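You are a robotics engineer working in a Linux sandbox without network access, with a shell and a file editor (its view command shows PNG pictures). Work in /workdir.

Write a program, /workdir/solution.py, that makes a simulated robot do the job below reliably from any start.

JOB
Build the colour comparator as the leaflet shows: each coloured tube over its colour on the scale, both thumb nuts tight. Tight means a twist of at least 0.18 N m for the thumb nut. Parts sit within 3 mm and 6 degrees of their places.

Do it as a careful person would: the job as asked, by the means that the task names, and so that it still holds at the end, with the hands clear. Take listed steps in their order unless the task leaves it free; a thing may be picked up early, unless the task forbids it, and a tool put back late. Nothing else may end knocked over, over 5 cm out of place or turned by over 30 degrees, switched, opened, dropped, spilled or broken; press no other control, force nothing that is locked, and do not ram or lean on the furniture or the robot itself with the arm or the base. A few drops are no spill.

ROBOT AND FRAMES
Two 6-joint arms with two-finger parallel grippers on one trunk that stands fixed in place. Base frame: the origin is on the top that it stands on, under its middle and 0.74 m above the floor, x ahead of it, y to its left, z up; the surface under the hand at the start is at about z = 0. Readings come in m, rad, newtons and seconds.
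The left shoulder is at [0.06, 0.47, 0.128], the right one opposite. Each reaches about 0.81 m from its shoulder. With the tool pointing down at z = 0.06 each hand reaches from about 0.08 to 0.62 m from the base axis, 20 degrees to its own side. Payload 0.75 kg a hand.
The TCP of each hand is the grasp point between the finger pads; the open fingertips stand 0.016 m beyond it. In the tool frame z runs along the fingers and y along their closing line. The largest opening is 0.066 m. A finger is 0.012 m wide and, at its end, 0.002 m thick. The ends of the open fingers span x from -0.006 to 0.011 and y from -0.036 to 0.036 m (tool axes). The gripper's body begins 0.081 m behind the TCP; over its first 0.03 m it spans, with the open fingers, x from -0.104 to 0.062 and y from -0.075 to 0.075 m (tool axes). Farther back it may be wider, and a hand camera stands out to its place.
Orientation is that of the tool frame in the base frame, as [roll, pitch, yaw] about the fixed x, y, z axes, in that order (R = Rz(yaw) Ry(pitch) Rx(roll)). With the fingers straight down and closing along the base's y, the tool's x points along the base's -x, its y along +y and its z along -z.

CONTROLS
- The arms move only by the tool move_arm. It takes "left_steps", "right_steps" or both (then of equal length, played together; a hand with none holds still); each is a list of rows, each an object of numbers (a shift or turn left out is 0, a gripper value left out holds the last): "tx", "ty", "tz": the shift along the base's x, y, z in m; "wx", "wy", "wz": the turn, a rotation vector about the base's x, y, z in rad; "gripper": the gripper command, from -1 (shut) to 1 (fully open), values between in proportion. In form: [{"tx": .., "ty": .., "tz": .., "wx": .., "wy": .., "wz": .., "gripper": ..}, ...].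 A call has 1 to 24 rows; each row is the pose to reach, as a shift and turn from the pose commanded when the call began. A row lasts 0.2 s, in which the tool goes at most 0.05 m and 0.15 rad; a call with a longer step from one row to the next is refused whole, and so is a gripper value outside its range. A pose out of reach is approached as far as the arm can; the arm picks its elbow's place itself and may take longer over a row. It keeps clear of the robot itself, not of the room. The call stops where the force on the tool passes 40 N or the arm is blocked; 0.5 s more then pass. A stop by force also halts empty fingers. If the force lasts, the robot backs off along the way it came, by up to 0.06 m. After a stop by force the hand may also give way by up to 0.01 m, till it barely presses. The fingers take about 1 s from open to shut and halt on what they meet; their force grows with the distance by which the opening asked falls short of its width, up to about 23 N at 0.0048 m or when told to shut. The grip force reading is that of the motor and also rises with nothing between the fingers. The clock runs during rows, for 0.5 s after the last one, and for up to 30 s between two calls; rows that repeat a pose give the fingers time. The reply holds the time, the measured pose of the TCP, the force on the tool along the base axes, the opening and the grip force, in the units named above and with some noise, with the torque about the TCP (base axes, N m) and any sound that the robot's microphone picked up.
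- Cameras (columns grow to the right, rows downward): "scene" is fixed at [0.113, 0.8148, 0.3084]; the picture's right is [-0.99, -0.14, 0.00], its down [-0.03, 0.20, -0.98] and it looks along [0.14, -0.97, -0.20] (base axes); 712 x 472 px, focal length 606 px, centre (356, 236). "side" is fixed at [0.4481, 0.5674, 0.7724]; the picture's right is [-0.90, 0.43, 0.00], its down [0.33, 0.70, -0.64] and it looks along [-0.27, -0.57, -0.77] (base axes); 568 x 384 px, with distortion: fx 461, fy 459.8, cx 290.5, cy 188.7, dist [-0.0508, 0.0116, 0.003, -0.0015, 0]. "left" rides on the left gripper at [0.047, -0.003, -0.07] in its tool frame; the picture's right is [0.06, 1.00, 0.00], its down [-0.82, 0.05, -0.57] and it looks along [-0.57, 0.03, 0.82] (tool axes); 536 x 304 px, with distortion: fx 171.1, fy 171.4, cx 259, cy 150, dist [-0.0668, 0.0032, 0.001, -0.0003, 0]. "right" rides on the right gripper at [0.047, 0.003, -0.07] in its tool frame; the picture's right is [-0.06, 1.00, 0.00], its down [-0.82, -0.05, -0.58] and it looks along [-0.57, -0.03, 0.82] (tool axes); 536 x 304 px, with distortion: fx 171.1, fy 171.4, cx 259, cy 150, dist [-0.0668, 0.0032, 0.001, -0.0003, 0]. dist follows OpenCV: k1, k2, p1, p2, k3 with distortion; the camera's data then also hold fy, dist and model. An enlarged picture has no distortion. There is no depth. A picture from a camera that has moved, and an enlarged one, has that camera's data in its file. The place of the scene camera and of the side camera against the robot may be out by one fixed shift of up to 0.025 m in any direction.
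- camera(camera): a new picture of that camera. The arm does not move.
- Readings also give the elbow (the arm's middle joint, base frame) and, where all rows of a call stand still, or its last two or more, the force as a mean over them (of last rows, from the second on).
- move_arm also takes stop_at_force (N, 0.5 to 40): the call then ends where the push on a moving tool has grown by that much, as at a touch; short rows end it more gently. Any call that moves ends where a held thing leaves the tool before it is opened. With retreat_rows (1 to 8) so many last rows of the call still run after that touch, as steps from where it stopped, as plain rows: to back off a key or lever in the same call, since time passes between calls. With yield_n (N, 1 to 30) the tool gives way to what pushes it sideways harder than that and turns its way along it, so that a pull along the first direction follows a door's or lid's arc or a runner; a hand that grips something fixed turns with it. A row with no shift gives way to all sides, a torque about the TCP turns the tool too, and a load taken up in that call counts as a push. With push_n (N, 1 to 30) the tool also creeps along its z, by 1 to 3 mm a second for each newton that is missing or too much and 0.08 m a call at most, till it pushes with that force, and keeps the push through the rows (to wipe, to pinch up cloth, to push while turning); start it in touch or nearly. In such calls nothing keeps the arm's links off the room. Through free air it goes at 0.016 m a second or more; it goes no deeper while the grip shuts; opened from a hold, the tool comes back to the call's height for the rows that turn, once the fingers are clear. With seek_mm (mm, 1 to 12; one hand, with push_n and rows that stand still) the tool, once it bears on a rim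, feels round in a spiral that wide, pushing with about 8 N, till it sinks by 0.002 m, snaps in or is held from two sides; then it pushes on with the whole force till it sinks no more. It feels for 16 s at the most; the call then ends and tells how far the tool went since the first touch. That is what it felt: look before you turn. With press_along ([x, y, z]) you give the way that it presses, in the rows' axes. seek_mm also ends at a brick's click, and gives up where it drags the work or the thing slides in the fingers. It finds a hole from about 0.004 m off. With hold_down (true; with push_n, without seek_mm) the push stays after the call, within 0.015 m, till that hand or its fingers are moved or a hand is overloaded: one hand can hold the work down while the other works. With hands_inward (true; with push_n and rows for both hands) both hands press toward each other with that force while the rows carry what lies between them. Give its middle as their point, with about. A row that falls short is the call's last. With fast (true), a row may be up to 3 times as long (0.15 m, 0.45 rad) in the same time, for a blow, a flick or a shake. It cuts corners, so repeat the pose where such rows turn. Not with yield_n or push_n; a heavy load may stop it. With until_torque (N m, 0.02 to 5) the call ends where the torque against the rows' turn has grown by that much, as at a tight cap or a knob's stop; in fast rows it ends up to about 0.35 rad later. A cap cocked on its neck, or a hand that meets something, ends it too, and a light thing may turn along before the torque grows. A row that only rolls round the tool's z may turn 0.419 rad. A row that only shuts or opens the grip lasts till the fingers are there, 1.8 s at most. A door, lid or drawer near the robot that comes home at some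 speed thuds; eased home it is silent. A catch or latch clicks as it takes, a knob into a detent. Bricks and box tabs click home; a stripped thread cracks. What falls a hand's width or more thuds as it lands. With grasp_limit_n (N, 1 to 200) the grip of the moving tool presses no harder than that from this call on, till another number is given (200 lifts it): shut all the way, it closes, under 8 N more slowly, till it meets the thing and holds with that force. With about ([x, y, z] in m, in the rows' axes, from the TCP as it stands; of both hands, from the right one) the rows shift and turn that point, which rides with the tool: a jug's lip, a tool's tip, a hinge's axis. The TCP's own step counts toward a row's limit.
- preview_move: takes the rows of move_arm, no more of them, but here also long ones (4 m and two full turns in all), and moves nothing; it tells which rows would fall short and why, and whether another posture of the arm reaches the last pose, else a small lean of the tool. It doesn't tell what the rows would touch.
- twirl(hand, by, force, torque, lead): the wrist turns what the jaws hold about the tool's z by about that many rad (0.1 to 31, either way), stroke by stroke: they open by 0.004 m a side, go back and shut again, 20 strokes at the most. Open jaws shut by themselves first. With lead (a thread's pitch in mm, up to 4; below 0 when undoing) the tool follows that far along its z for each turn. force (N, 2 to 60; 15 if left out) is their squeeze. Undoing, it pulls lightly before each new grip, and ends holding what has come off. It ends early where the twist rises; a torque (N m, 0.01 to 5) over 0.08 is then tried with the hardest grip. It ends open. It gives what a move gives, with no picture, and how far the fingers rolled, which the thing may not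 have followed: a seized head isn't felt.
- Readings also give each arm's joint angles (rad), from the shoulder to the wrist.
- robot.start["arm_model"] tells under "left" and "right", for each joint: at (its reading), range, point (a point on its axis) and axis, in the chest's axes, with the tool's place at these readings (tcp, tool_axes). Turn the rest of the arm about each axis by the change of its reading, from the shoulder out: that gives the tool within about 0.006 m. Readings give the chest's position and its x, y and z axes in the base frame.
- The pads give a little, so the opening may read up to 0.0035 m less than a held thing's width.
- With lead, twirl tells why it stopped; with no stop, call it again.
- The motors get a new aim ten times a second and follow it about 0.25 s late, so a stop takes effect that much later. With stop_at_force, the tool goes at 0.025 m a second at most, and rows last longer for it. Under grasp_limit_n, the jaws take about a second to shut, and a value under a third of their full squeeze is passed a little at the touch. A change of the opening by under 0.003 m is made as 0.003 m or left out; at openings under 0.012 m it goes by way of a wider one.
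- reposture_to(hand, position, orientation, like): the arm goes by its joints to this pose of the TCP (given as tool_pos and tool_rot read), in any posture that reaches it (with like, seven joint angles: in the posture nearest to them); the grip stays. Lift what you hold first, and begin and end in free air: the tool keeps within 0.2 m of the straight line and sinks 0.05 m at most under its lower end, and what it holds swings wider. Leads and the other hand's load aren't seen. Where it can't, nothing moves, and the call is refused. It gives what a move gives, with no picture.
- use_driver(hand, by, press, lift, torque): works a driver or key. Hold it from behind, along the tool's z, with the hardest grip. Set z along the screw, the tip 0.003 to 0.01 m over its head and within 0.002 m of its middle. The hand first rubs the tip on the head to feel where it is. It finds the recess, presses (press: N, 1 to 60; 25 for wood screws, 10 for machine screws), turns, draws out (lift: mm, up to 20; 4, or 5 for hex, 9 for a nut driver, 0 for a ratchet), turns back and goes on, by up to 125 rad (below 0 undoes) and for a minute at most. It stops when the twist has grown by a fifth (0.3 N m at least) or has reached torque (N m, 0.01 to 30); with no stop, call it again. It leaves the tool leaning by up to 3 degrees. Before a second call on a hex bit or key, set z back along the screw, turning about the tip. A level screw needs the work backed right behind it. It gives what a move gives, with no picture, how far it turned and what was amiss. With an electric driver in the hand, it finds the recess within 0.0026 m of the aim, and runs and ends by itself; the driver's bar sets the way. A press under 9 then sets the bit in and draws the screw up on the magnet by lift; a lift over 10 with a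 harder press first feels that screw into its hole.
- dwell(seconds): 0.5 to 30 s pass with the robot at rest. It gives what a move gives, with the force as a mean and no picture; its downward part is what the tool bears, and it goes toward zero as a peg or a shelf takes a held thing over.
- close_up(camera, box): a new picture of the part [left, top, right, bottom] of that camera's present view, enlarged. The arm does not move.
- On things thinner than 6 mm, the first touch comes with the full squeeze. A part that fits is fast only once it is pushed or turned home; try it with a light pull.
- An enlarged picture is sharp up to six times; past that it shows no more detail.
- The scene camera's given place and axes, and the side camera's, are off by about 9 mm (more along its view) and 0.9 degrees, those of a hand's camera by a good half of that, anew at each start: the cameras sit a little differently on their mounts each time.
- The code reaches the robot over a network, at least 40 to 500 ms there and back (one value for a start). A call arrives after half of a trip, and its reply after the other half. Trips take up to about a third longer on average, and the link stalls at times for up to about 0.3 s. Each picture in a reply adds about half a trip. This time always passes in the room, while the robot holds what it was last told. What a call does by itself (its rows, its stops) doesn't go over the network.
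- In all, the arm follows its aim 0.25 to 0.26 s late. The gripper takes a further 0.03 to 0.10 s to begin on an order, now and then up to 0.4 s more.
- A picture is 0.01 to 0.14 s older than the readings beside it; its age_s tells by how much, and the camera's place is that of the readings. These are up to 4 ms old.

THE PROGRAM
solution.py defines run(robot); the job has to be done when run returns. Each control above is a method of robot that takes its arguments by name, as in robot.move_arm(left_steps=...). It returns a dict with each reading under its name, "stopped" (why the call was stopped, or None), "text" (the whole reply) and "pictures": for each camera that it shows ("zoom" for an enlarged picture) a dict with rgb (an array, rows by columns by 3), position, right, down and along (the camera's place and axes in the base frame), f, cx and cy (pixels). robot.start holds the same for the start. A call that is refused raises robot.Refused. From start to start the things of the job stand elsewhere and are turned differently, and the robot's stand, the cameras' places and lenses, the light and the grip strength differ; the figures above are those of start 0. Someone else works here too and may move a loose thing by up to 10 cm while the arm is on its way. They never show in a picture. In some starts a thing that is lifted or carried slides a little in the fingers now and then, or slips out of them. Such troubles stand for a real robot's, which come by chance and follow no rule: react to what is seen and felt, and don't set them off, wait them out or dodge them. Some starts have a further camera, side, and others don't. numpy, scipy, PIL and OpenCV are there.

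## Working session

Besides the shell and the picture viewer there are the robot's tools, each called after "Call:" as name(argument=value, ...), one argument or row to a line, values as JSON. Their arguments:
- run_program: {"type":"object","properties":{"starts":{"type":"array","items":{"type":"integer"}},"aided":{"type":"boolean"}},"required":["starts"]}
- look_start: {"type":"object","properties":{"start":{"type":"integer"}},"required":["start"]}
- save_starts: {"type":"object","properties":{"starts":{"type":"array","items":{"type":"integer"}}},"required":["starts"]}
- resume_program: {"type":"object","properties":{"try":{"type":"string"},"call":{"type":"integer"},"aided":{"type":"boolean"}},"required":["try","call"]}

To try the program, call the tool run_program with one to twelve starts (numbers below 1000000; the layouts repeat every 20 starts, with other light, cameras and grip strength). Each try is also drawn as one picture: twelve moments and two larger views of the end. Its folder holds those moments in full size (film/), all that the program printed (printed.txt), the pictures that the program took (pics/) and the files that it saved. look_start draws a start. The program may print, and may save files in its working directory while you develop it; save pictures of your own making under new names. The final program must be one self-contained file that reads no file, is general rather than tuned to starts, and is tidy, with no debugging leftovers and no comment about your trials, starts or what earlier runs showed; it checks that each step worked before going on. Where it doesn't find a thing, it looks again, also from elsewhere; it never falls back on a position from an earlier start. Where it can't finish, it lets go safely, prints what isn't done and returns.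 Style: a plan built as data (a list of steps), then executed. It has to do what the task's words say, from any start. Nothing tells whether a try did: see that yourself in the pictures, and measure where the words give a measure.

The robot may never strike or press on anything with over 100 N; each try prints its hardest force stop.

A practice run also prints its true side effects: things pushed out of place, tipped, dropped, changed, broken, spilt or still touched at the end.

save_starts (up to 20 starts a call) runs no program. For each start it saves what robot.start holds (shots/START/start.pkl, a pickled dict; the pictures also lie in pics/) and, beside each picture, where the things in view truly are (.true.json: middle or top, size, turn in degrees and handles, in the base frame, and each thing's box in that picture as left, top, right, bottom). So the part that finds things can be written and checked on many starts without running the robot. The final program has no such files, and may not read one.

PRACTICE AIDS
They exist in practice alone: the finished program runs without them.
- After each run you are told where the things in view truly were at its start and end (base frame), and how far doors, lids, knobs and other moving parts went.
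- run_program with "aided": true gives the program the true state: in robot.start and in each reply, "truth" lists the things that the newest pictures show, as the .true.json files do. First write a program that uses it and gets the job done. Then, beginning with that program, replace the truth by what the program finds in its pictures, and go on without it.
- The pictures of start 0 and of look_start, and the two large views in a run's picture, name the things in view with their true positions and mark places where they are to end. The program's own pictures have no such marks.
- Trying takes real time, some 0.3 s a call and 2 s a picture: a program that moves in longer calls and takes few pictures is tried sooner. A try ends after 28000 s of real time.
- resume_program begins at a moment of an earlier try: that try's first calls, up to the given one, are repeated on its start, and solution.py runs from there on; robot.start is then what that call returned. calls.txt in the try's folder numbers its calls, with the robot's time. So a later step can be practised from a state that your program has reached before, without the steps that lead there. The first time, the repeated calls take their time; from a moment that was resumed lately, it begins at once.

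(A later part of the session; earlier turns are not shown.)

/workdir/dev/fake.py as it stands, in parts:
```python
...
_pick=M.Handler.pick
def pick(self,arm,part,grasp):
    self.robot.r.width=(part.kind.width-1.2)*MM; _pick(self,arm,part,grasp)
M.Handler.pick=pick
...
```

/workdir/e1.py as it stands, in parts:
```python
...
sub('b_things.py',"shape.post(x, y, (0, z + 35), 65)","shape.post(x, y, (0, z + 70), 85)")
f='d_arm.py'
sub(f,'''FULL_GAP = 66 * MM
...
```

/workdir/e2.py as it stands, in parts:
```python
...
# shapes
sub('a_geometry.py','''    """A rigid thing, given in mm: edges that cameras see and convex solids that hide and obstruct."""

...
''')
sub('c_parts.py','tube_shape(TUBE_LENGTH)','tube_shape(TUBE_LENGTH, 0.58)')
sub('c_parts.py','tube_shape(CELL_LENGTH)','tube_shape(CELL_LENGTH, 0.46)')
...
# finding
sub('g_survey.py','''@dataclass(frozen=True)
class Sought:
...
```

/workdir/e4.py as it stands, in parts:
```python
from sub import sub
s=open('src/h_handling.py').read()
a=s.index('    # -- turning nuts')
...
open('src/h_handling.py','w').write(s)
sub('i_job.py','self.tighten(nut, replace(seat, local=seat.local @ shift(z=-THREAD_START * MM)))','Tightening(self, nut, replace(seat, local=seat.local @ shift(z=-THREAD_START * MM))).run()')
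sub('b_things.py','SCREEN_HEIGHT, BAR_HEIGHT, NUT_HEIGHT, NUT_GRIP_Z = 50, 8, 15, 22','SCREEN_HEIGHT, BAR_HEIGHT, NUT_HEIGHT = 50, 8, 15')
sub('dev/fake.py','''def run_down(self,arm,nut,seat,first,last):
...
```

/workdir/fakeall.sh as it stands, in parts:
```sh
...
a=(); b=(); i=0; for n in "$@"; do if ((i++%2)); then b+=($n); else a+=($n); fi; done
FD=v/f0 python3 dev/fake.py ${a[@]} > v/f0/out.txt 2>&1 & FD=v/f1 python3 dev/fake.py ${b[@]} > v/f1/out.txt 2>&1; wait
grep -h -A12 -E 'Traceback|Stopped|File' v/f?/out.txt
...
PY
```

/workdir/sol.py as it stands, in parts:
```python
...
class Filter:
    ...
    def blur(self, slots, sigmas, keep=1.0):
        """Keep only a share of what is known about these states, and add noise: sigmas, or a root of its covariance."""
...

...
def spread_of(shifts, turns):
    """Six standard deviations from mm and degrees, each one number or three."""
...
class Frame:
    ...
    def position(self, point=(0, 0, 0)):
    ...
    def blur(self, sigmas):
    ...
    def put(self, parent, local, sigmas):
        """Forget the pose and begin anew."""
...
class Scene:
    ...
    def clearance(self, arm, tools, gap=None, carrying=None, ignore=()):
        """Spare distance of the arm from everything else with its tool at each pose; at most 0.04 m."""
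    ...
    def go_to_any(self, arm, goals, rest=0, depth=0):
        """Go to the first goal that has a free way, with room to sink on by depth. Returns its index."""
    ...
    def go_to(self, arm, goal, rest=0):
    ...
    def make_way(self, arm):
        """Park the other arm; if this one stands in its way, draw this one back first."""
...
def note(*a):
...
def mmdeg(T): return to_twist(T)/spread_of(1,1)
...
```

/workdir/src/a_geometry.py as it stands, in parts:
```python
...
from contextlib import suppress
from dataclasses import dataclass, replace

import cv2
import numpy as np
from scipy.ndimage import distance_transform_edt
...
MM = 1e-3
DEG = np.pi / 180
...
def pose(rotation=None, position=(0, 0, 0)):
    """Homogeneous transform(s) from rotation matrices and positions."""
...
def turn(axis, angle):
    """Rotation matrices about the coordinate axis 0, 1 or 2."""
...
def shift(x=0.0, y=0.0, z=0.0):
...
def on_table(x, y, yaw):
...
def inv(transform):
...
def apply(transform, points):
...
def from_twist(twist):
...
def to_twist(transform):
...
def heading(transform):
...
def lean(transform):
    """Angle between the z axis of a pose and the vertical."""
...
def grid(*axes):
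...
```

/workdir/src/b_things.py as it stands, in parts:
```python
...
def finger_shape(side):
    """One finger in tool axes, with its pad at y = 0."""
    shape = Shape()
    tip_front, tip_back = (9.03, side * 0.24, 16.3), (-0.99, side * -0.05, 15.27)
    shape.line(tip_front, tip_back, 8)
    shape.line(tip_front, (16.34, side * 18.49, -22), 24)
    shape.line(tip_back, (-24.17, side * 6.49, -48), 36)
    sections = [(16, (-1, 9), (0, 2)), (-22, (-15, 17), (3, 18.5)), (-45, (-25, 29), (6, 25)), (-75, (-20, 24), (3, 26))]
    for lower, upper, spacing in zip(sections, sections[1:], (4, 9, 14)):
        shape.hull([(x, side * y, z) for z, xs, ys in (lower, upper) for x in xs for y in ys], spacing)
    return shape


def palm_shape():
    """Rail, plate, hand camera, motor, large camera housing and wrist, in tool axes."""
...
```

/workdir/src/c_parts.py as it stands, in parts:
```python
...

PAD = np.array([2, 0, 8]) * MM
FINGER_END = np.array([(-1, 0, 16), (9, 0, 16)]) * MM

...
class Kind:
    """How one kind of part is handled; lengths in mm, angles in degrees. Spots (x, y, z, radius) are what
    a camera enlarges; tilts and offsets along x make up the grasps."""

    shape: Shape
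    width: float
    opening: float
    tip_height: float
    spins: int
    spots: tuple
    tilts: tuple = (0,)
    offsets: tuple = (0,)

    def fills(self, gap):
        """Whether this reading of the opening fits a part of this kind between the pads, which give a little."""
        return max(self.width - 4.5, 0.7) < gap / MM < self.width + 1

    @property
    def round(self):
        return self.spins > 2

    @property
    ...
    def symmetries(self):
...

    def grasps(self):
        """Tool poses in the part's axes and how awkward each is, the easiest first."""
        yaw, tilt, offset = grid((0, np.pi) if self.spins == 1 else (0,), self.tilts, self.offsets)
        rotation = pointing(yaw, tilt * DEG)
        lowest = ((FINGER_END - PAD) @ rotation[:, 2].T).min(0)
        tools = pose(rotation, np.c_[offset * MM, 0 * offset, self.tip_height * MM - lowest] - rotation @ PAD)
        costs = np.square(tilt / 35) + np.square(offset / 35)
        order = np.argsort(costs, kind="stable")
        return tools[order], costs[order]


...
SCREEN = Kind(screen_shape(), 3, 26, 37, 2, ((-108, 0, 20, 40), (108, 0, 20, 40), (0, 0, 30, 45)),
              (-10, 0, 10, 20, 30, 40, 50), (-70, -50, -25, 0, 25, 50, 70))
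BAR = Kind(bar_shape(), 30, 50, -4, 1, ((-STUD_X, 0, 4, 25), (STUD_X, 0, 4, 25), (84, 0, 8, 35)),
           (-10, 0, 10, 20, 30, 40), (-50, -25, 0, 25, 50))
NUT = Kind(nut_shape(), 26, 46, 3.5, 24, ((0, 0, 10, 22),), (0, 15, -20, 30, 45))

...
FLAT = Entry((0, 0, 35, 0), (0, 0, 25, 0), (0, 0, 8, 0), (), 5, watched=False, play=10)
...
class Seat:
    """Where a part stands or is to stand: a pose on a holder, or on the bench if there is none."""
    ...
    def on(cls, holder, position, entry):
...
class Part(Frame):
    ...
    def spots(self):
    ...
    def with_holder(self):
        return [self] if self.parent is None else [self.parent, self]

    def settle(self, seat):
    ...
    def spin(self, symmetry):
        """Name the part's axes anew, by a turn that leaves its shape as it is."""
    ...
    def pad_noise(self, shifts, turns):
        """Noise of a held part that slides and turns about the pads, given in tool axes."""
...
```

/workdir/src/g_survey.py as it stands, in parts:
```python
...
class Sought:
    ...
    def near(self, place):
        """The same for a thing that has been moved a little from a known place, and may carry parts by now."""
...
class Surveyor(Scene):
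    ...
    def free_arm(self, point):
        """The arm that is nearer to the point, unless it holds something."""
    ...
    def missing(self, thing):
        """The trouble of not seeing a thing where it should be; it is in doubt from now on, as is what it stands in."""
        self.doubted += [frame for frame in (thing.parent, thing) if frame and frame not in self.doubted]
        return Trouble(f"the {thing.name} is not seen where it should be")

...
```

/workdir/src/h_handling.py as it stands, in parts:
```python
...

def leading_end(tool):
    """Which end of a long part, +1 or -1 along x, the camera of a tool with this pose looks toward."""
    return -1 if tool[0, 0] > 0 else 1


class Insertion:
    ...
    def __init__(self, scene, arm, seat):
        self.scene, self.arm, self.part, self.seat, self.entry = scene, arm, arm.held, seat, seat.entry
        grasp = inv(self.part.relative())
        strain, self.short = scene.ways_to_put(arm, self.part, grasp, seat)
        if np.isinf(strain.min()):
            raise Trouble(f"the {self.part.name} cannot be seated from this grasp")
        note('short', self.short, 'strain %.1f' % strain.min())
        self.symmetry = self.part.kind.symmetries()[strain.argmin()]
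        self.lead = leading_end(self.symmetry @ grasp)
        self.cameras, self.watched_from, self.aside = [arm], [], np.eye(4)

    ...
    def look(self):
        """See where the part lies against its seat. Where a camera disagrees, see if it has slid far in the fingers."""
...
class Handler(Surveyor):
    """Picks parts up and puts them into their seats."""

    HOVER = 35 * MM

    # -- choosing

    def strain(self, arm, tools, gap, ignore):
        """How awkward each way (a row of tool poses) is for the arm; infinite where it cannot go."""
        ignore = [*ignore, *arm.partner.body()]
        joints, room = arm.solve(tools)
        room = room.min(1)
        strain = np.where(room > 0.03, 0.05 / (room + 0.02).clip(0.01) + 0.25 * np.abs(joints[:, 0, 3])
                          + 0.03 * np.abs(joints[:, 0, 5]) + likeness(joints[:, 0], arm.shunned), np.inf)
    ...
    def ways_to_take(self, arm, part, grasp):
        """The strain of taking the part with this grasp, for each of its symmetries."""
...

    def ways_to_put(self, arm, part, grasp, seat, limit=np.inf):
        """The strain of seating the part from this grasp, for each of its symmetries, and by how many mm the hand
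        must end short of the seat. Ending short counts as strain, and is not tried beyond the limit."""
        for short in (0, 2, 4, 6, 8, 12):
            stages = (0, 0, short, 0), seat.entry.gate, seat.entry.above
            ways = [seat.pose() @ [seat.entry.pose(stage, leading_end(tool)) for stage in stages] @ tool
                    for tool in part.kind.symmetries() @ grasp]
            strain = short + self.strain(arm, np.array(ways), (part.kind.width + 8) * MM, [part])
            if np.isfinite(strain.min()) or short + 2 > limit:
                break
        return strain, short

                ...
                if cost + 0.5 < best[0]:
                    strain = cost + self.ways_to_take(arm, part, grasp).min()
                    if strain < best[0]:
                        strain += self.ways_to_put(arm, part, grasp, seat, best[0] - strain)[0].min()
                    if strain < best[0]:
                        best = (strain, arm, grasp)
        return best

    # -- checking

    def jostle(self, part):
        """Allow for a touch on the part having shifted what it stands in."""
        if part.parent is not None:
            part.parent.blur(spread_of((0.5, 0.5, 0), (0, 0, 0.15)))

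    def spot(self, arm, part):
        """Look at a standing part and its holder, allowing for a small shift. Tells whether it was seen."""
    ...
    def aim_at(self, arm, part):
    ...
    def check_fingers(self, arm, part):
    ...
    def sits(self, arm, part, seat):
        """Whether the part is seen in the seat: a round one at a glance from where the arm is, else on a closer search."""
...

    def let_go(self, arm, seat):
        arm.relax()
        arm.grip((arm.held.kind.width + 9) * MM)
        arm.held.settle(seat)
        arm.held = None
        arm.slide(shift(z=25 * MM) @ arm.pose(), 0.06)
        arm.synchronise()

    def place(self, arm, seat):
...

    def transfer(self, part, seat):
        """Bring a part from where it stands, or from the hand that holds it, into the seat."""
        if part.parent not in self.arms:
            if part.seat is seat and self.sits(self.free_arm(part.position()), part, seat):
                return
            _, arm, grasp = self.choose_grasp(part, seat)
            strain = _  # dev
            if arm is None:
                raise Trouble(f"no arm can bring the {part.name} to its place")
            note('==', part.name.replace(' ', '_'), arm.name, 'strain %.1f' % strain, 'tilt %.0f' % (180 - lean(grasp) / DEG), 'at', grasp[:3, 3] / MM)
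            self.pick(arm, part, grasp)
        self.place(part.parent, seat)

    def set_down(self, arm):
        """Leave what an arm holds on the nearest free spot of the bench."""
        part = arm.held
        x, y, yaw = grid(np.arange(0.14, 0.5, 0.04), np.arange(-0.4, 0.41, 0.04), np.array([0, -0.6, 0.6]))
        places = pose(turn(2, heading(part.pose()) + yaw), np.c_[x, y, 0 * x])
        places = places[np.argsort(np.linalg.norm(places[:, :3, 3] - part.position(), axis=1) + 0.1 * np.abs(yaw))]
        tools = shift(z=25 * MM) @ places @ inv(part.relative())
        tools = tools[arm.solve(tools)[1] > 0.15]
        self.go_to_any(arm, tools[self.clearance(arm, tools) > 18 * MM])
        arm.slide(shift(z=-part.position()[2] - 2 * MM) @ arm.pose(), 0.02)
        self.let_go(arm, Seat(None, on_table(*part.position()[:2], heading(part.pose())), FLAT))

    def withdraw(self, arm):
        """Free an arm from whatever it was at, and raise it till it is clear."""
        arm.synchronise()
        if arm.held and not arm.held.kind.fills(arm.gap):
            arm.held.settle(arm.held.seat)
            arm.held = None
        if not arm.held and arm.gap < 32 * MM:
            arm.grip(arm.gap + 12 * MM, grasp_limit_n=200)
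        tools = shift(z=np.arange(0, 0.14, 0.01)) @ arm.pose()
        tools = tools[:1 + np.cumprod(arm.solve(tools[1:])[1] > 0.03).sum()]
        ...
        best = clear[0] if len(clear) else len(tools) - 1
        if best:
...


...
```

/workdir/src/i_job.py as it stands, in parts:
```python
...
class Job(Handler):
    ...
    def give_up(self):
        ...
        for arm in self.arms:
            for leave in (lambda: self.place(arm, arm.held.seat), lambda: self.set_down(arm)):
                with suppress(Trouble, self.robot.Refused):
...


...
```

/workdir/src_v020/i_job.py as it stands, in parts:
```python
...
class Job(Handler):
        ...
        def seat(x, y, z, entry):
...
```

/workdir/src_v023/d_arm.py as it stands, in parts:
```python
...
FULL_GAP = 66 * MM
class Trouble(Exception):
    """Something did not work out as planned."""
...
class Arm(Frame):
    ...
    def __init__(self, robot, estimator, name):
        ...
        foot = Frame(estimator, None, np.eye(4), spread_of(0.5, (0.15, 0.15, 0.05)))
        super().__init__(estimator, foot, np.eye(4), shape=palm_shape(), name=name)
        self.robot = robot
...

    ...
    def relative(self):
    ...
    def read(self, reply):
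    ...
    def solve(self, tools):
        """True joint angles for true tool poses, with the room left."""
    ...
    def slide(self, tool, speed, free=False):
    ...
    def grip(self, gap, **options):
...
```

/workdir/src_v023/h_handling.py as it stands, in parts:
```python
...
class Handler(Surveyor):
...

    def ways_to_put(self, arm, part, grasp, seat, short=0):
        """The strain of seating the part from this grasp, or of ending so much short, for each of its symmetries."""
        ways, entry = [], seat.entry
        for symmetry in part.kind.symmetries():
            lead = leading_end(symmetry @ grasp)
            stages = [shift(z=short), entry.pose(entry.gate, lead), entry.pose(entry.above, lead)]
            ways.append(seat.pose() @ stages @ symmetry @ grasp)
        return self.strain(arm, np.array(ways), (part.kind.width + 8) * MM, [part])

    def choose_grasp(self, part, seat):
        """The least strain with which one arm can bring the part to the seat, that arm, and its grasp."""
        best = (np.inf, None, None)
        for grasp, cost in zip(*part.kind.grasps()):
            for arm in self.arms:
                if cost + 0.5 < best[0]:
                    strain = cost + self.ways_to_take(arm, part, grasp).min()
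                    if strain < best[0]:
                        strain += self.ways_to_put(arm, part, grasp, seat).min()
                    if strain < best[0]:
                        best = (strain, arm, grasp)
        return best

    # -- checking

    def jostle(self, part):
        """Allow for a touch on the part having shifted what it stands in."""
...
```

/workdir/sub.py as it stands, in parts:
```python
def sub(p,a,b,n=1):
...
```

```bash
cd /workdir && cat > e5.py <<'EOF'
from sub import sub
sub('b_things.py','(4, 9, 14)','(4, 5, 7)')
sub('c_parts.py','''    def grasps(self):
        """Tool poses in the part's axes and how awkward each is, the easiest first."""
''','''    def grasps(self, side=0):
        """Tool poses in the part's axes and how awkward each is, the easiest first. With a side, -1 or +1 along x,
        only those that leave the other half of the part free for a second hand."""
''')
sub('c_parts.py','''        order = np.argsort(costs, kind="stable")
        return tools[order], costs[order]
''','''        if side:
            tools, costs = np.concatenate(self.symmetries()[:, None] @ tools), np.tile(costs, self.spins)
            aside = (side * apply(tools, np.vstack([PALM.corners, FINGER_END]))[..., 0]).min(1) > 16 * MM
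            tools, costs = tools[aside], costs[aside]
        order = np.argsort(costs, kind="stable")
        return tools[order], costs[order]
''')
sub('c_parts.py','''PAD = np.array([2, 0, 8]) * MM
''','''PALM = palm_shape()
PAD = np.array([2, 0, 8]) * MM
''')
sub('d_arm.py','shape=palm_shape()','shape=PALM')
sub('c_parts.py','''        return [self] if self.parent is None else [self.parent, self]
''','''        return [self.parent, self] if self.parent and self.parent is self.seat.holder else [self]
''')
sub('g_survey.py','''        self.doubted += [frame for frame in (thing.parent, thing) if frame and frame not in self.doubted]
''','''        if thing.parent not in self.arms:
            self.doubted += [frame for frame in (thing.parent, thing) if frame and frame not in self.doubted]
''')
sub('h_handling.py','''        strain, self.short = scene.ways_to_put(arm, self.part, grasp, seat)
        if np.isinf(strain.min()):
            raise''','''        for self.short in SHORT_ENDINGS:
            strain = scene.ways_to_put(arm, self.part, grasp, seat, self.short)
            if np.isfinite(strain.min()):
                break
        else:
            raise''')
sub('h_handling.py','''def leading_end(tool):''','''SHORT_ENDINGS = (0, 2, 4, 8, 12)


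def easiest(grasps, strain):
    """The least sum of awkwardness and strain that one of the grasps has, and that grasp."""
    best = np.inf, None
    for grasp, cost in zip(*grasps):
        if cost < best[0] - 0.3 and (total := cost + strain(grasp)) < best[0]:
            best = total, grasp
    return best


def leading_end(tool):''')
s=open('src/h_handling.py').read()
a=s.index('    def ways_to_put('); b=s.index('    # -- checking')
s=s[:a]+'''    def ways_to_put(self, arm, part, grasp, seat, short=0):
        """The strain of seating the part from this grasp, or of ending so many mm short, for each of its symmetries."""
        stages = (0, 0, short, 0), seat.entry.gate, seat.entry.above
        ways = [seat.pose() @ [seat.entry.pose(stage, leading_end(tool)) for stage in stages] @ tool
                for tool in part.kind.symmetries() @ grasp]
        return self.strain(arm, np.array(ways), (part.kind.width + 8) * MM, [part])

    def grasp_to_put(self, arm, part, seat, side):
        return easiest(part.kind.grasps(side), lambda grasp: self.ways_to_put(arm, part, grasp, seat).min())

    def choose_grasp(self, part, seat):
        """The least strain with which the part gets to the seat, the arm that takes it, and its grasp.
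        Only where neither arm can do it alone is the part to be passed on."""
        def whole_way(arm, grasp):
            strain = self.ways_to_take(arm, part, grasp).min()
            return strain if np.isinf(strain) else strain + self.ways_to_put(arm, part, grasp, seat).min()

        options = [(*easiest(part.kind.grasps(), partial(whole_way, arm)), arm) for arm in self.arms]
        if all(grasp is None for _, grasp, _ in options):
            for arm, side in product(self.arms, part.kind.sides):
                strain, grasp = easiest(part.kind.grasps(side), lambda grasp: self.ways_to_take(arm, part, grasp).min())
                options.append((10 + strain + self.grasp_to_put(arm.partner, part, seat, -side)[0], grasp, arm))
        return min(options, key=lambda option: option[0])

'''+s[b:]
a=s.index('    def pick(self'); b=s.index('    def let_go(')
s=s[:a]+'''    def close_on(self, arm, part, grasp):
        """From above the grasp, come down by sight and take hold of the part."""
        self.aim_at(arm, part)
        arm.slide(shift(z=20 * MM) @ part.pose() @ grasp, 0.06, free=True)
        self.aim_at(arm, part)
        arm.slide(part.pose() @ grasp, 0.04)
        note('grasp err', mmdeg(inv(part.pose() @ grasp) @ arm.pose()))
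        arm.grip(0)
        self.check_fingers(arm, part)
        off = to_twist(inv(grasp) @ inv(part.pose()) @ arm.pose()) * (1, 0, 1, 0, 1, 0)
        self.jostle(part)
        if part.parent is None:
            part.seat = Seat(None, on_table(*part.position()[:2], heading(part.pose())), FLAT)
        part.put(arm, inv(grasp @ from_twist(off)), np.zeros(6))
        part.blur(part.pad_noise((1, 0.25, 1), (0.4, 1.5, 0.3)))
        arm.held = part

    def check_hold(self, arm):
        self.check_fingers(arm, arm.held)
        self.look(arm, [arm.held], arm.held.spots())

    def pick(self, part, seat):
        """Lift the part in a grasp that suits its way to the seat."""
        strain, grasp, arm = self.choose_grasp(part, seat)
        if np.isinf(strain):
            raise Trouble(f"no arm can bring the {part.name} to its place")
        note('==', part.name.replace(' ', '_'), arm.name, 'strain %.1f' % strain, 'tilt %.0f' % (180 - lean(grasp) / DEG), 'at', grasp[:3, 3] / MM)
        self.make_way(arm)
        arm.grip(part.kind.opening * MM, grasp_limit_n=200)
        strain = self.ways_to_take(arm, part, grasp)
        spins = part.kind.symmetries()[np.argsort(strain)[:np.isfinite(strain).sum()]]
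        part.spin(spins[self.go_to_any(arm, shift(z=self.HOVER) @ part.pose() @ spins @ grasp, 1, self.HOVER)])
        self.close_on(arm, part, grasp)
        arm.slide(shift(z=part.seat.entry.hover[2] * MM) @ arm.pose(), 0.06)
        self.check_hold(arm)
        note('in hand', mmdeg(part.relative() @ grasp), 'gap %.1f' % (arm.gap / MM))

    def hand_over(self, giver, seat):
        """Pass a long part to the other hand, high above the middle of the bench."""
        part, taker = giver.held, giver.partner
        side = np.sign(inv(part.relative())[0, 3])
        grasp = self.grasp_to_put(taker, part, seat, -side)[1]
        if grasp is None:
            raise Trouble(f"the {taker.name} arm cannot take the {part.name} over")
        note('relay', taker.name, 'tilt %.0f' % (180 - lean(grasp) / DEG), 'at', grasp[:3, 3] / MM)
        self.make_way(giver)
        taker.grip(part.kind.opening * MM, grasp_limit_n=200)
        across = turn(2, side * np.sign(giver.kin.shoulder[1]) * np.pi / 2)
        self.go_to(giver, pose(across, (*self.MIDDLE, 0.15)) @ inv(part.relative()), rest=1)
        self.check_hold(giver)
        self.go_to(taker, shift(z=self.HOVER) @ part.pose() @ grasp, rest=1)
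        self.close_on(taker, part, grasp)
        giver.held = None
        giver.grip(part.kind.opening * MM)
        giver.slide(giver.pose() @ shift(z=-40 * MM), 0.06)
        self.check_hold(taker)
        note('in hand', mmdeg(part.relative() @ grasp), 'gap %.1f' % (taker.gap / MM))

'''+s[b:]
a=s.index('    def transfer(self'); b=s.index('    def withdraw(')
s=s[:a]+'''    def transfer(self, part, seat):
        """Bring a part from where it stands, or from the hand that holds it, into the seat."""
        if part.parent not in self.arms:
            if part.seat is seat and self.sits(self.free_arm(part.position()), part, seat):
                return
            self.pick(part, seat)
        arm = part.parent
        if all(np.isinf(self.ways_to_put(arm, part, inv(part.relative()), seat, short).min()) for short in SHORT_ENDINGS):
            if part.kind is NUT:
                note('relay')
                self.set_down(arm, self.MIDDLE)
                self.pick(part, seat)
            elif part.kind.sides:
                self.hand_over(arm, seat)
        self.place(part.parent, seat)

    def set_down(self, arm, near):
        """Leave what an arm holds on the free spot of the bench that is nearest to a point (x, y)."""
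        part = arm.held
        x, y, yaw = grid(np.arange(0.14, 0.5, 0.04), np.arange(-0.4, 0.41, 0.04), np.array([0, -0.6, 0.6]))
        places = pose(turn(2, heading(part.pose()) + yaw), np.c_[x, y, 0 * x])
        places = places[np.argsort(np.hypot(x - near[0], y - near[1]) + 0.03 * np.abs(yaw))]
        tools = shift(z=25 * MM) @ places @ inv(part.relative())
        tools = tools[arm.solve(tools)[1] > 0.15]
        self.make_way(arm)
        self.go_to_any(arm, tools[self.clearance(arm, shift(z=-5 * MM) @ tools, FULL_GAP) > 18 * MM], rest=1)
        arm.slide(shift(z=-part.position()[2] - 2 * MM) @ arm.pose(), 0.02)
        self.let_go(arm, Seat(None, on_table(*part.position()[:2], heading(part.pose())), FLAT))

'''+s[b:]
open('src/h_handling.py','w').write(s)
sub('h_handling.py','''    HOVER = 35 * MM
''','''    HOVER = 35 * MM
    MIDDLE = (0.24, 0)
''')
sub('h_handling.py','''        if part.parent is not None:
            part.parent.blur(spread_of((0.5, 0.5, 0), (0, 0, 0.15)))
''','''        for holder in part.with_holder()[:-1]:
            holder.blur(spread_of((0.5, 0.5, 0), (0, 0, 0.15)))
''')
sub('i_job.py','lambda: self.set_down(arm))','lambda: self.set_down(arm, arm.position()))')
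sub('a_geometry.py','from dataclasses import dataclass, replace\n','from dataclasses import dataclass, replace\nfrom functools import partial\nfrom itertools import product\n')
sub('c_parts.py','''    a camera enlarges; tilts and offsets along x make up the grasps."""''','''    a camera enlarges; tilts and offsets along x make up the grasps. A part with sides can be passed
    to the other arm: from hand to hand, held by either half (-1, +1), or by way of the bench (0)."""''')
sub('c_parts.py','''    offsets: tuple = (0,)
''','''    offsets: tuple = (0,)
    sides: tuple = ()
''')
sub('c_parts.py','(-70, -50, -25, 0, 25, 50, 70))','(-70, -50, -25, 0, 25, 50, 70), (-1, 1))')
sub('c_parts.py','(-50, -25, 0, 25, 50))','(-50, -25, 0, 25, 50), (-1, 1))')
sub('c_parts.py','(0, 15, -20, 30, 45))','(0, 15, -20, 30, 45), sides=(0,))')
sub('h_handling.py','if part.kind is NUT:\n                note','if 0 in part.kind.sides:\n                note')
sub('dev/fake.py','''def pick(self,arm,part,grasp):
    self.robot.r.width=(part.kind.width-1.2)*MM; _pick(self,arm,part,grasp)''','''def pick(self,part,seat):
    self.robot.r.width=(part.kind.width-1.2)*MM; _pick(self,part,seat)''')
sub('h_handling.py','the arm that takes it, and its grasp.','the grasp, and the arm that takes it.')
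EOF
python3 e5.py && python3 build.py main && (time ./fakeall.sh 6 5 4 18) 2>&1 | cut -c1-260; grep -A1 relay v/f0/notes.txt | head -3
```

```text
6: v4 v23 scr/R50/18.9@-29.84 RELAY red/L/1.4 ora/L/1.4 yel/L/1.4 gre/L/1.4 tea/L/1.3 blu/L/1.3 pur/L/1.3 top/L/1.3@2. thu/L30/2.8 TL thu/R20/2.2 TL lean 4 lon/L15/0.6 lon/L15/1.0
4: v4 v1 scr/R/1.7@2. red/L/1.4 ora/L/1.4 yel/L/1.4 gre/L15/1.6 tea/L15/1.6 blu/L30/2.2 pur/L30/2.3 top/R/1.2@-2. thu/R/1.7 TL thu/R20/2.1 TR lon/R45/2.4 lon/L55/4.1

5: v4 v22 scr/R30/2.7@-2.27 red/L/1.4 ora/L/1.4 yel/L/1.4 gre/L/1.4 tea/L/1.3 blu/L/1.3 pur/L/1.3 top/R30/2.2@2.27 thu/L20/2.4 TL thu/R/1.7 TL lon/L/0.5 lon/L/0.6
18: v4 v23 scr/R/1.7@2. red/L/1.4 ora/L30/3.1 yel/L/1.3 gre/L/1.4 tea/L/1.3 blu/L/1.3 pur/L30/3.4 top/R/1.2@-2. thu/L/1.7 TL thu/R/1.7 TR lon/L15/0.7 lon/L30/1.7

real	1m18.115s
user	2m13.005s
sys	0m3.361s
[74] relay left tilt 10 at [73.36  0.   52.93]
[81] grasp err [-0.02 -0.03 -0.29  0.03  0.03  0.01]
```

```bash
cd /workdir && (time ./fakeall.sh 0 1 2 3 7 8 9 10 11 12 13 14 15 16 17 19) 2>&1 | cut -c1-260
```

```text
0: v4 v1 scr/R/1.7@2. red/L/1.5 ora/L/1.4 yel/L/1.5 gre/L/1.5 tea/L15/1.8 blu/L15/1.8 pur/L15/1.9 top/R/1.2@-2. thu/R15/2.0 TL thu/R20/2.1 TR lon/L30/1.5 lon/L45/3.6
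2: v4 v2 scr/R/1.7@2. red/L30/2.4 ora/L15/2.3 yel/L15/2.1 gre/L15/1.7 tea/L15/1.6 blu/L15/1.6 pur/L/1.5 top/R/1.2@2. thu/R/1.7 TR thu/R15/2.0 TL lon/L15/0.7 lon/L15/0.9
7: v4 v6 scr/R/1.7@2. red/L/1.4 ora/L/1.4 yel/L/1.4 gre/L/1.4 tea/L/1.3 blu/L/1.3 pur/L/1.3 top/R/1.2@-2. thu/R20/2.3 TL thu/R/1.7 TR lon/L15/0.6 lon/L15/0.9
9: v4 v23 scr/R10/1.9@3.36 red/L/1.4 ora/L/1.4 yel/L/1.3 gre/L/1.4 tea/L/1.4 blu/L15/1.5 pur/L15/1.6 top/R/1.2@-2. thu/L/1.8 TL thu/R/1.7 TR lon/L30/1.4 lon/L45/2.9
11: v4 v2 scr/R/1.7@2. red/L30/2.4 ora/L30/2.4 yel/L15/2.0 gre/L15/1.6 tea/L15/1.6 blu/L/1.4 pur/L/1.4 top/R/1.2@2. thu/R/1.7 TR thu/R20/3.6 TL lon/L/0.5 lon/L/0.6
13: v4 v27 scr/R/1.7@2. red/L30/2.3 ora/L15/1.8 yel/L15/2.0 gre/L15/1.6 tea/L15/1.6 blu/L/1.5 pur/L/1.4 top/R/1.2@-2. thu/R15/2.0 TR lean 1 thu/R/1.7 TR lon/L15/0.6 lon/L15/0.9
15: v4 v3 scr/R/1.7@2. red/L15/1.8 ora/L15/1.7 yel/L/1.5 gre/L/1.5 tea/L/1.4 blu/L/1.3 pur/L/1.3 top/R/2.2@2. thu/R/1.9 TR thu/L15/2.0 TL lon/L/0.5 lon/L/0.6
17: v4 v7 scr/R10/2.0@3.36 red/L/1.4 ora/L/2.0 yel/L/1.3 gre/L/1.4 tea/L/1.3 blu/L/1.3 pur/L/1.4 top/R/1.4@2. thu/R30/2.7 TL thu/R/1.7 TR lon/L30/1.3 lon/L30/1.6

1: v4 v3 scr/R/1.7@2. red/L/1.4 ora/L/1.4 yel/L/1.4 gre/L/1.4 tea/L/1.5 blu/L15/1.5 pur/L15/1.6 top/R/1.2@-2. thu/R15/2.0 TL thu/R/1.7 TR lon/L30/1.6 lon/R45/2.6
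3: v4 v12 scr/R/1.7@2. red/L/1.4 ora/L/1.5 yel/L/1.4 gre/L/1.5 tea/L/1.5 blu/L15/1.7 pur/L15/1.6 top/R/1.2@-2. thu/R20/2.2 TL thu/R/1.7 TR lon/L30/1.3 lon/R45/2.8
8: v4 v22 scr/R/1.8@2. red/L/1.4 ora/L/1.4 yel/L/1.4 gre/L/1.5 tea/L15/1.6 blu/L15/1.6 pur/L15/1.9 top/R/1.2@-2. thu/R/1.7 TL thu/R20/2.6 TR lon/L30/1.8 lon/R45/2.8
10: v4 v4 scr/R/1.8@2. red/L/1.5 ora/L/1.4 yel/L/1.4 gre/L/1.4 tea/L/1.3 blu/L/1.3 pur/L/1.3 top/R/1.3@-2. thu/R/1.7 TR thu/R20/3.9 TL lon/L/0.5 lon/L/0.6
12: v4 v7 scr/R/1.7@2. red/L/1.4 ora/L/1.4 yel/L/1.4 gre/L/1.4 tea/L/1.4 blu/L15/1.5 pur/L15/1.5 top/R/1.2@-2. thu/L15/2.0 TL thu/R/1.7 TR lon/L30/1.3 lon/R45/2.6
14: v4 v3 scr/R/1.8@2. red/L15/2.0 ora/L15/2.5 yel/L15/2.1 gre/L/1.6 tea/L/1.5 blu/L15/1.7 pur/L/1.6 top/R/1.3@2. thu/R/1.7 TR thu/R30/2.7 TL lon/L/0.6 lon/L/0.9
16: v4 v22 scr/R/1.7@2. red/L30/2.5 ora/L30/2.3 yel/L15/2.7 gre/L15/1.7 tea/L15/1.6 blu/L/1.3 pur/L/1.3 top/R/1.3@-2. thu/R/1.7 TR thu/R15/2.0 TL lon/L/0.5 lon/L/0.8
19: v4 v22 scr/R/1.7@2. red/L15/1.6 ora/L15/1.8 yel/L15/2.1 gre/L15/1.8 tea/L15/1.7 blu/L15/1.6 pur/L15/1.6 top/R/1.2@-2. thu/R/1.8 TR thu/R15/2.0 TR lon/L15/0.7 lon/L30/1.7

real	4m56.488s
user	9m16.673s
sys	0m11.366s
```

Call:
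run_program(
  starts=[46,58,70],
  aided=true,
)

```text
start 46: the program ran to its end; ended at 1665 s after 1100 calls; force stops 0; side effects: none; picture: runs/025_start46/film.png
truly, at the start (base frame, m): comparator block middle [0.426, 0.161, 0.057], turned -90.0 degrees; red standard tube middle [0.263, 0.214, 0.04], turned -109.0 degrees; orange standard tube middle [0.223, 0.281, 0.04], turned -109.0 degrees; yellow standard tube middle [0.319, 0.194, 0.04], turned -109.0 degrees; green standard tube middle [0.189, 0.187, 0.04], turned -109.0 degrees; teal standard tube middle [0.246, 0.167, 0.04], turned -109.0 degrees; blue standard tube middle [0.206, 0.234, 0.04], turned -109.0 degrees; purple standard tube middle [0.279, 0.261, 0.04], turned -109.0 degrees; long sample cell middle [0.336, 0.241, 0.064], turned -109.0 degrees; long sample cell middle [0.303, 0.147, 0.064], turned -109.0 degrees; milky screen middle [0.252, -0.119, 0.029], turned -158.0 degrees; top bar middle [0.234, -0.075, 0.018], turned -158.0 degrees; thumb nut middle [0.241, -0.289, 0.008], turned 47.0 degrees; thumb nut middle [0.196, -0.21, 0.008], turned -132.0 degrees; parts rest middle [0.243, -0.096, 0.01], turned -158.0 degrees; tube block middle [0.263, 0.214, 0.014], turned -109.0 degrees
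truly, at the end (base frame, m): comparator block middle [0.419, 0.161, 0.057], turned -91.0 degrees; red standard tube middle [0.42, 0.269, 0.057], turned -106.0 degrees; orange standard tube middle [0.42, 0.245, 0.057], turned -106.0 degrees; yellow standard tube middle [0.418, 0.221, 0.057], turned -76.0 degrees; green standard tube middle [0.418, 0.197, 0.057], turned -106.0 degrees; teal standard tube middle [0.418, 0.173, 0.057], turned -167.0 degrees; blue standard tube middle [0.417, 0.149, 0.057], turned -122.0 degrees; purple standard tube middle [0.417, 0.125, 0.057], turned -167.0 degrees; long sample cell middle [0.415, 0.062, 0.081], turned -167.0 degrees; long sample cell middle [0.416, 0.092, 0.081], turned -106.0 degrees; milky screen middle [0.432, 0.161, 0.047], turned 89.0 degrees; top bar middle [0.417, 0.161, 0.097], turned -91.0 degrees; thumb nut middle [0.414, 0.028, 0.109], turned -166.0 degrees; thumb nut middle [0.421, 0.295, 0.109], turned -105.0 degrees; tube block middle [0.263, 0.214, 0.014], turned -109.0 degrees; parts rest middle [0.243, -0.096, 0.01], turned -158.0 degrees
trouble: the screen is not seen where it should be
trouble: the screen is not between the fingers
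trouble: the right arm did not get through: out of reach
The colour comparator is built.
calls 1100 cpu 95

start 58: the program ran to its end; ended at 1223 s after 963 calls; force stops 0; side effects: none; picture: runs/025_start58/film.png
truly, at the start (base frame, m): comparator block middle [0.142, 0.0, 0.057], turned -92.0 degrees; red standard tube middle [0.088, 0.263, 0.04], turned -88.0 degrees; orange standard tube middle [0.026, 0.311, 0.04], turned -88.0 degrees; yellow standard tube middle [0.148, 0.264, 0.04], turned -88.0 degrees; green standard tube middle [0.029, 0.211, 0.04], turned -88.0 degrees; teal standard tube middle [0.089, 0.213, 0.04], turned -88.0 degrees; blue standard tube middle [0.028, 0.261, 0.04], turned -88.0 degrees; purple standard tube middle [0.086, 0.313, 0.04], turned -88.0 degrees; long sample cell middle [0.146, 0.314, 0.064], turned -88.0 degrees; long sample cell middle [0.149, 0.214, 0.064], turned -88.0 degrees; milky screen middle [0.181, -0.292, 0.029], turned -180.0 degrees; top bar middle [0.181, -0.244, 0.018], turned -180.0 degrees; thumb nut middle [0.243, -0.021, 0.008], turned -27.0 degrees; thumb nut middle [0.25, -0.152, 0.008], turned -141.0 degrees; leaflet middle [0.478, -0.067, 0.133], turned -82.0 degrees; parts rest middle [0.181, -0.267, 0.01], turned -180.0 degrees
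truly, at the end (base frame, m): comparator block middle [0.143, 0.002, 0.057], turned -93.0 degrees; red standard tube middle [0.146, 0.109, 0.057], turned -78.0 degrees; orange standard tube middle [0.145, 0.085, 0.057], turned -108.0 degrees; yellow standard tube middle [0.144, 0.062, 0.057], turned -77.0 degrees; green standard tube middle [0.142, 0.038, 0.057], turned -78.0 degrees; teal standard tube middle [0.142, 0.014, 0.057], turned -168.0 degrees; blue standard tube middle [0.14, -0.01, 0.057], turned -62.0 degrees; purple standard tube middle [0.139, -0.034, 0.057], turned 132.0 degrees; long sample cell middle [0.136, -0.097, 0.081], turned -14.0 degrees; long sample cell middle [0.138, -0.067, 0.081], turned -92.0 degrees; milky screen middle [0.155, 0.0, 0.047], turned -92.0 degrees; top bar middle [0.141, 0.002, 0.097], turned -93.0 degrees; thumb nut middle [0.147, 0.136, 0.109], turned -95.0 degrees; thumb nut middle [0.135, -0.132, 0.109], turned -169.0 degrees; parts rest middle [0.181, -0.268, 0.01], turned -180.0 degrees; sample bottle middle [0.548, -0.48, 0.068], turned -105.0 degrees
The colour comparator is built.
calls 963 cpu 89

start 70: the program ran to its end; ended at 985 s after 971 calls; force stops 0; side effects: none; picture: runs/025_start70/film.png
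truly, at the start (base frame, m): comparator block middle [0.218, 0.058, 0.057], turned 132.0 degrees; red standard tube middle [0.347, 0.357, 0.04], turned -90.0 degrees; orange standard tube middle [0.287, 0.407, 0.04], turned -90.0 degrees; yellow standard tube middle [0.407, 0.358, 0.04], turned -90.0 degrees; green standard tube middle [0.288, 0.307, 0.04], turned -90.0 degrees; teal standard tube middle [0.348, 0.307, 0.04], turned -90.0 degrees; blue standard tube middle [0.287, 0.357, 0.04], turned -90.0 degrees; purple standard tube middle [0.347, 0.407, 0.04], turned -90.0 degrees; long sample cell middle [0.407, 0.408, 0.064], turned -90.0 degrees; long sample cell middle [0.408, 0.308, 0.064], turned -90.0 degrees; milky screen middle [0.325, -0.196, 0.029], turned 164.0 degrees; top bar middle [0.339, -0.15, 0.018], turned 164.0 degrees; thumb nut middle [0.158, -0.37, 0.008], turned -41.0 degrees; thumb nut middle [0.325, -0.28, 0.008], turned -66.0 degrees; tube block middle [0.347, 0.357, 0.014], turned -90.0 degrees; sample bottle middle [0.698, -0.43, 0.068], turned -105.0 degrees
truly, at the end (base frame, m): comparator block middle [0.215, 0.055, 0.057], turned 131.0 degrees; red standard tube middle [0.287, -0.025, 0.057], turned -64.0 degrees; orange standard tube middle [0.272, -0.007, 0.057], turned -96.0 degrees; yellow standard tube middle [0.256, 0.011, 0.057], turned -63.0 degrees; green standard tube middle [0.24, 0.029, 0.057], turned -93.0 degrees; teal standard tube middle [0.224, 0.047, 0.057], turned -153.0 degrees; blue standard tube middle [0.208, 0.065, 0.057], turned -93.0 degrees; purple standard tube middle [0.192, 0.084, 0.057], turned -153.0 degrees; long sample cell middle [0.171, 0.108, 0.081], turned -154.0 degrees; long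 sample cell middle [0.151, 0.131, 0.081], turned -108.0 degrees; milky screen middle [0.205, 0.047, 0.047], turned 131.0 degrees; top bar middle [0.216, 0.057, 0.097], turned 131.0 degrees; thumb nut middle [0.127, 0.157, 0.109], turned 143.0 degrees; thumb nut middle [0.305, -0.044, 0.109], turned -47.0 degrees; tube block middle [0.347, 0.357, 0.014], turned -90.0 degrees; parts rest middle [0.332, -0.172, 0.01], turned 164.0 degrees
The colour comparator is built.
calls 971 cpu 78
```

```bash
cd /workdir && ls && ls src runs | head -100 && wc -l src/*.py && cat nt.sh
```

```text
ag.py
ag2.py
build.py
dev
e1.py
e2.py
e3.py
e4.py
e5.py
fakeall.sh
grid.py
js.py
lay.py
lm.py
mont.py
nt.sh
ny.py
old
pic.py
pics
rp.py
runs
shots
sl.py
sol.py
solution.py
src
src_v020
src_v023
start0
sub.py
t1.py
t10.py
t11.py
t12.py
t13.py
t14.py
t2.py
t3.py
t4.py
t5.py
t6.py
t7.py
t8.py
t9.py
tr.py
tw.py
v
runs:
002_start1
003_start9
004_start9
005_start4
006_start4
007_start4
008_start1
008_start16
009_start9
010_start9
011_start9
012_start9
013_start9
014_start9
015_start9
016_start9
017_start9
018_start20
018_start21
018_start22
018_start23
018_start24
018_start25
018_start26
018_start27
018_start28
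018_start29
019_start40
019_start41
019_start42
019_start43
020_start44
020_start45
020_start47
020_start48
020_start49
020_start50
021_start40
021_start41
021_start44
021_start45
021_start48
021_start50
022_start50
023_start51
023_start52
023_start53
023_start54
023_start55
023_start56
023_start57
023_start58
023_start59
023_start70
024_start6
025_start46
025_start58
025_start70

src:
a_geometry.py
b_things.py
c_filter.py
c_parts.py
d_arm.py
e_vision.py
f_scene.py
g_survey.py
h_handling.py
i_job.py
   206 src/a_geometry.py
   162 src/b_things.py
   103 src/c_filter.py
   152 src/c_parts.py
   268 src/d_arm.py
   195 src/e_vision.py
   245 src/f_scene.py
   241 src/g_survey.py
   462 src/h_handling.py
   177 src/i_job.py
  2211 total
#!/bin/bash
# nt.sh run from-pattern to-pattern: compact notes
sed -n "/$2/,/$3/p" runs/$1/notes.txt | sed -E 's/ +/ /g; s/\[ /[/g; s/ \]/]/g; s/-0\.( |\])/0\1/g; s/ 0\.( |\])/ 0\1/g' | cut -c1-${4:-170}
```

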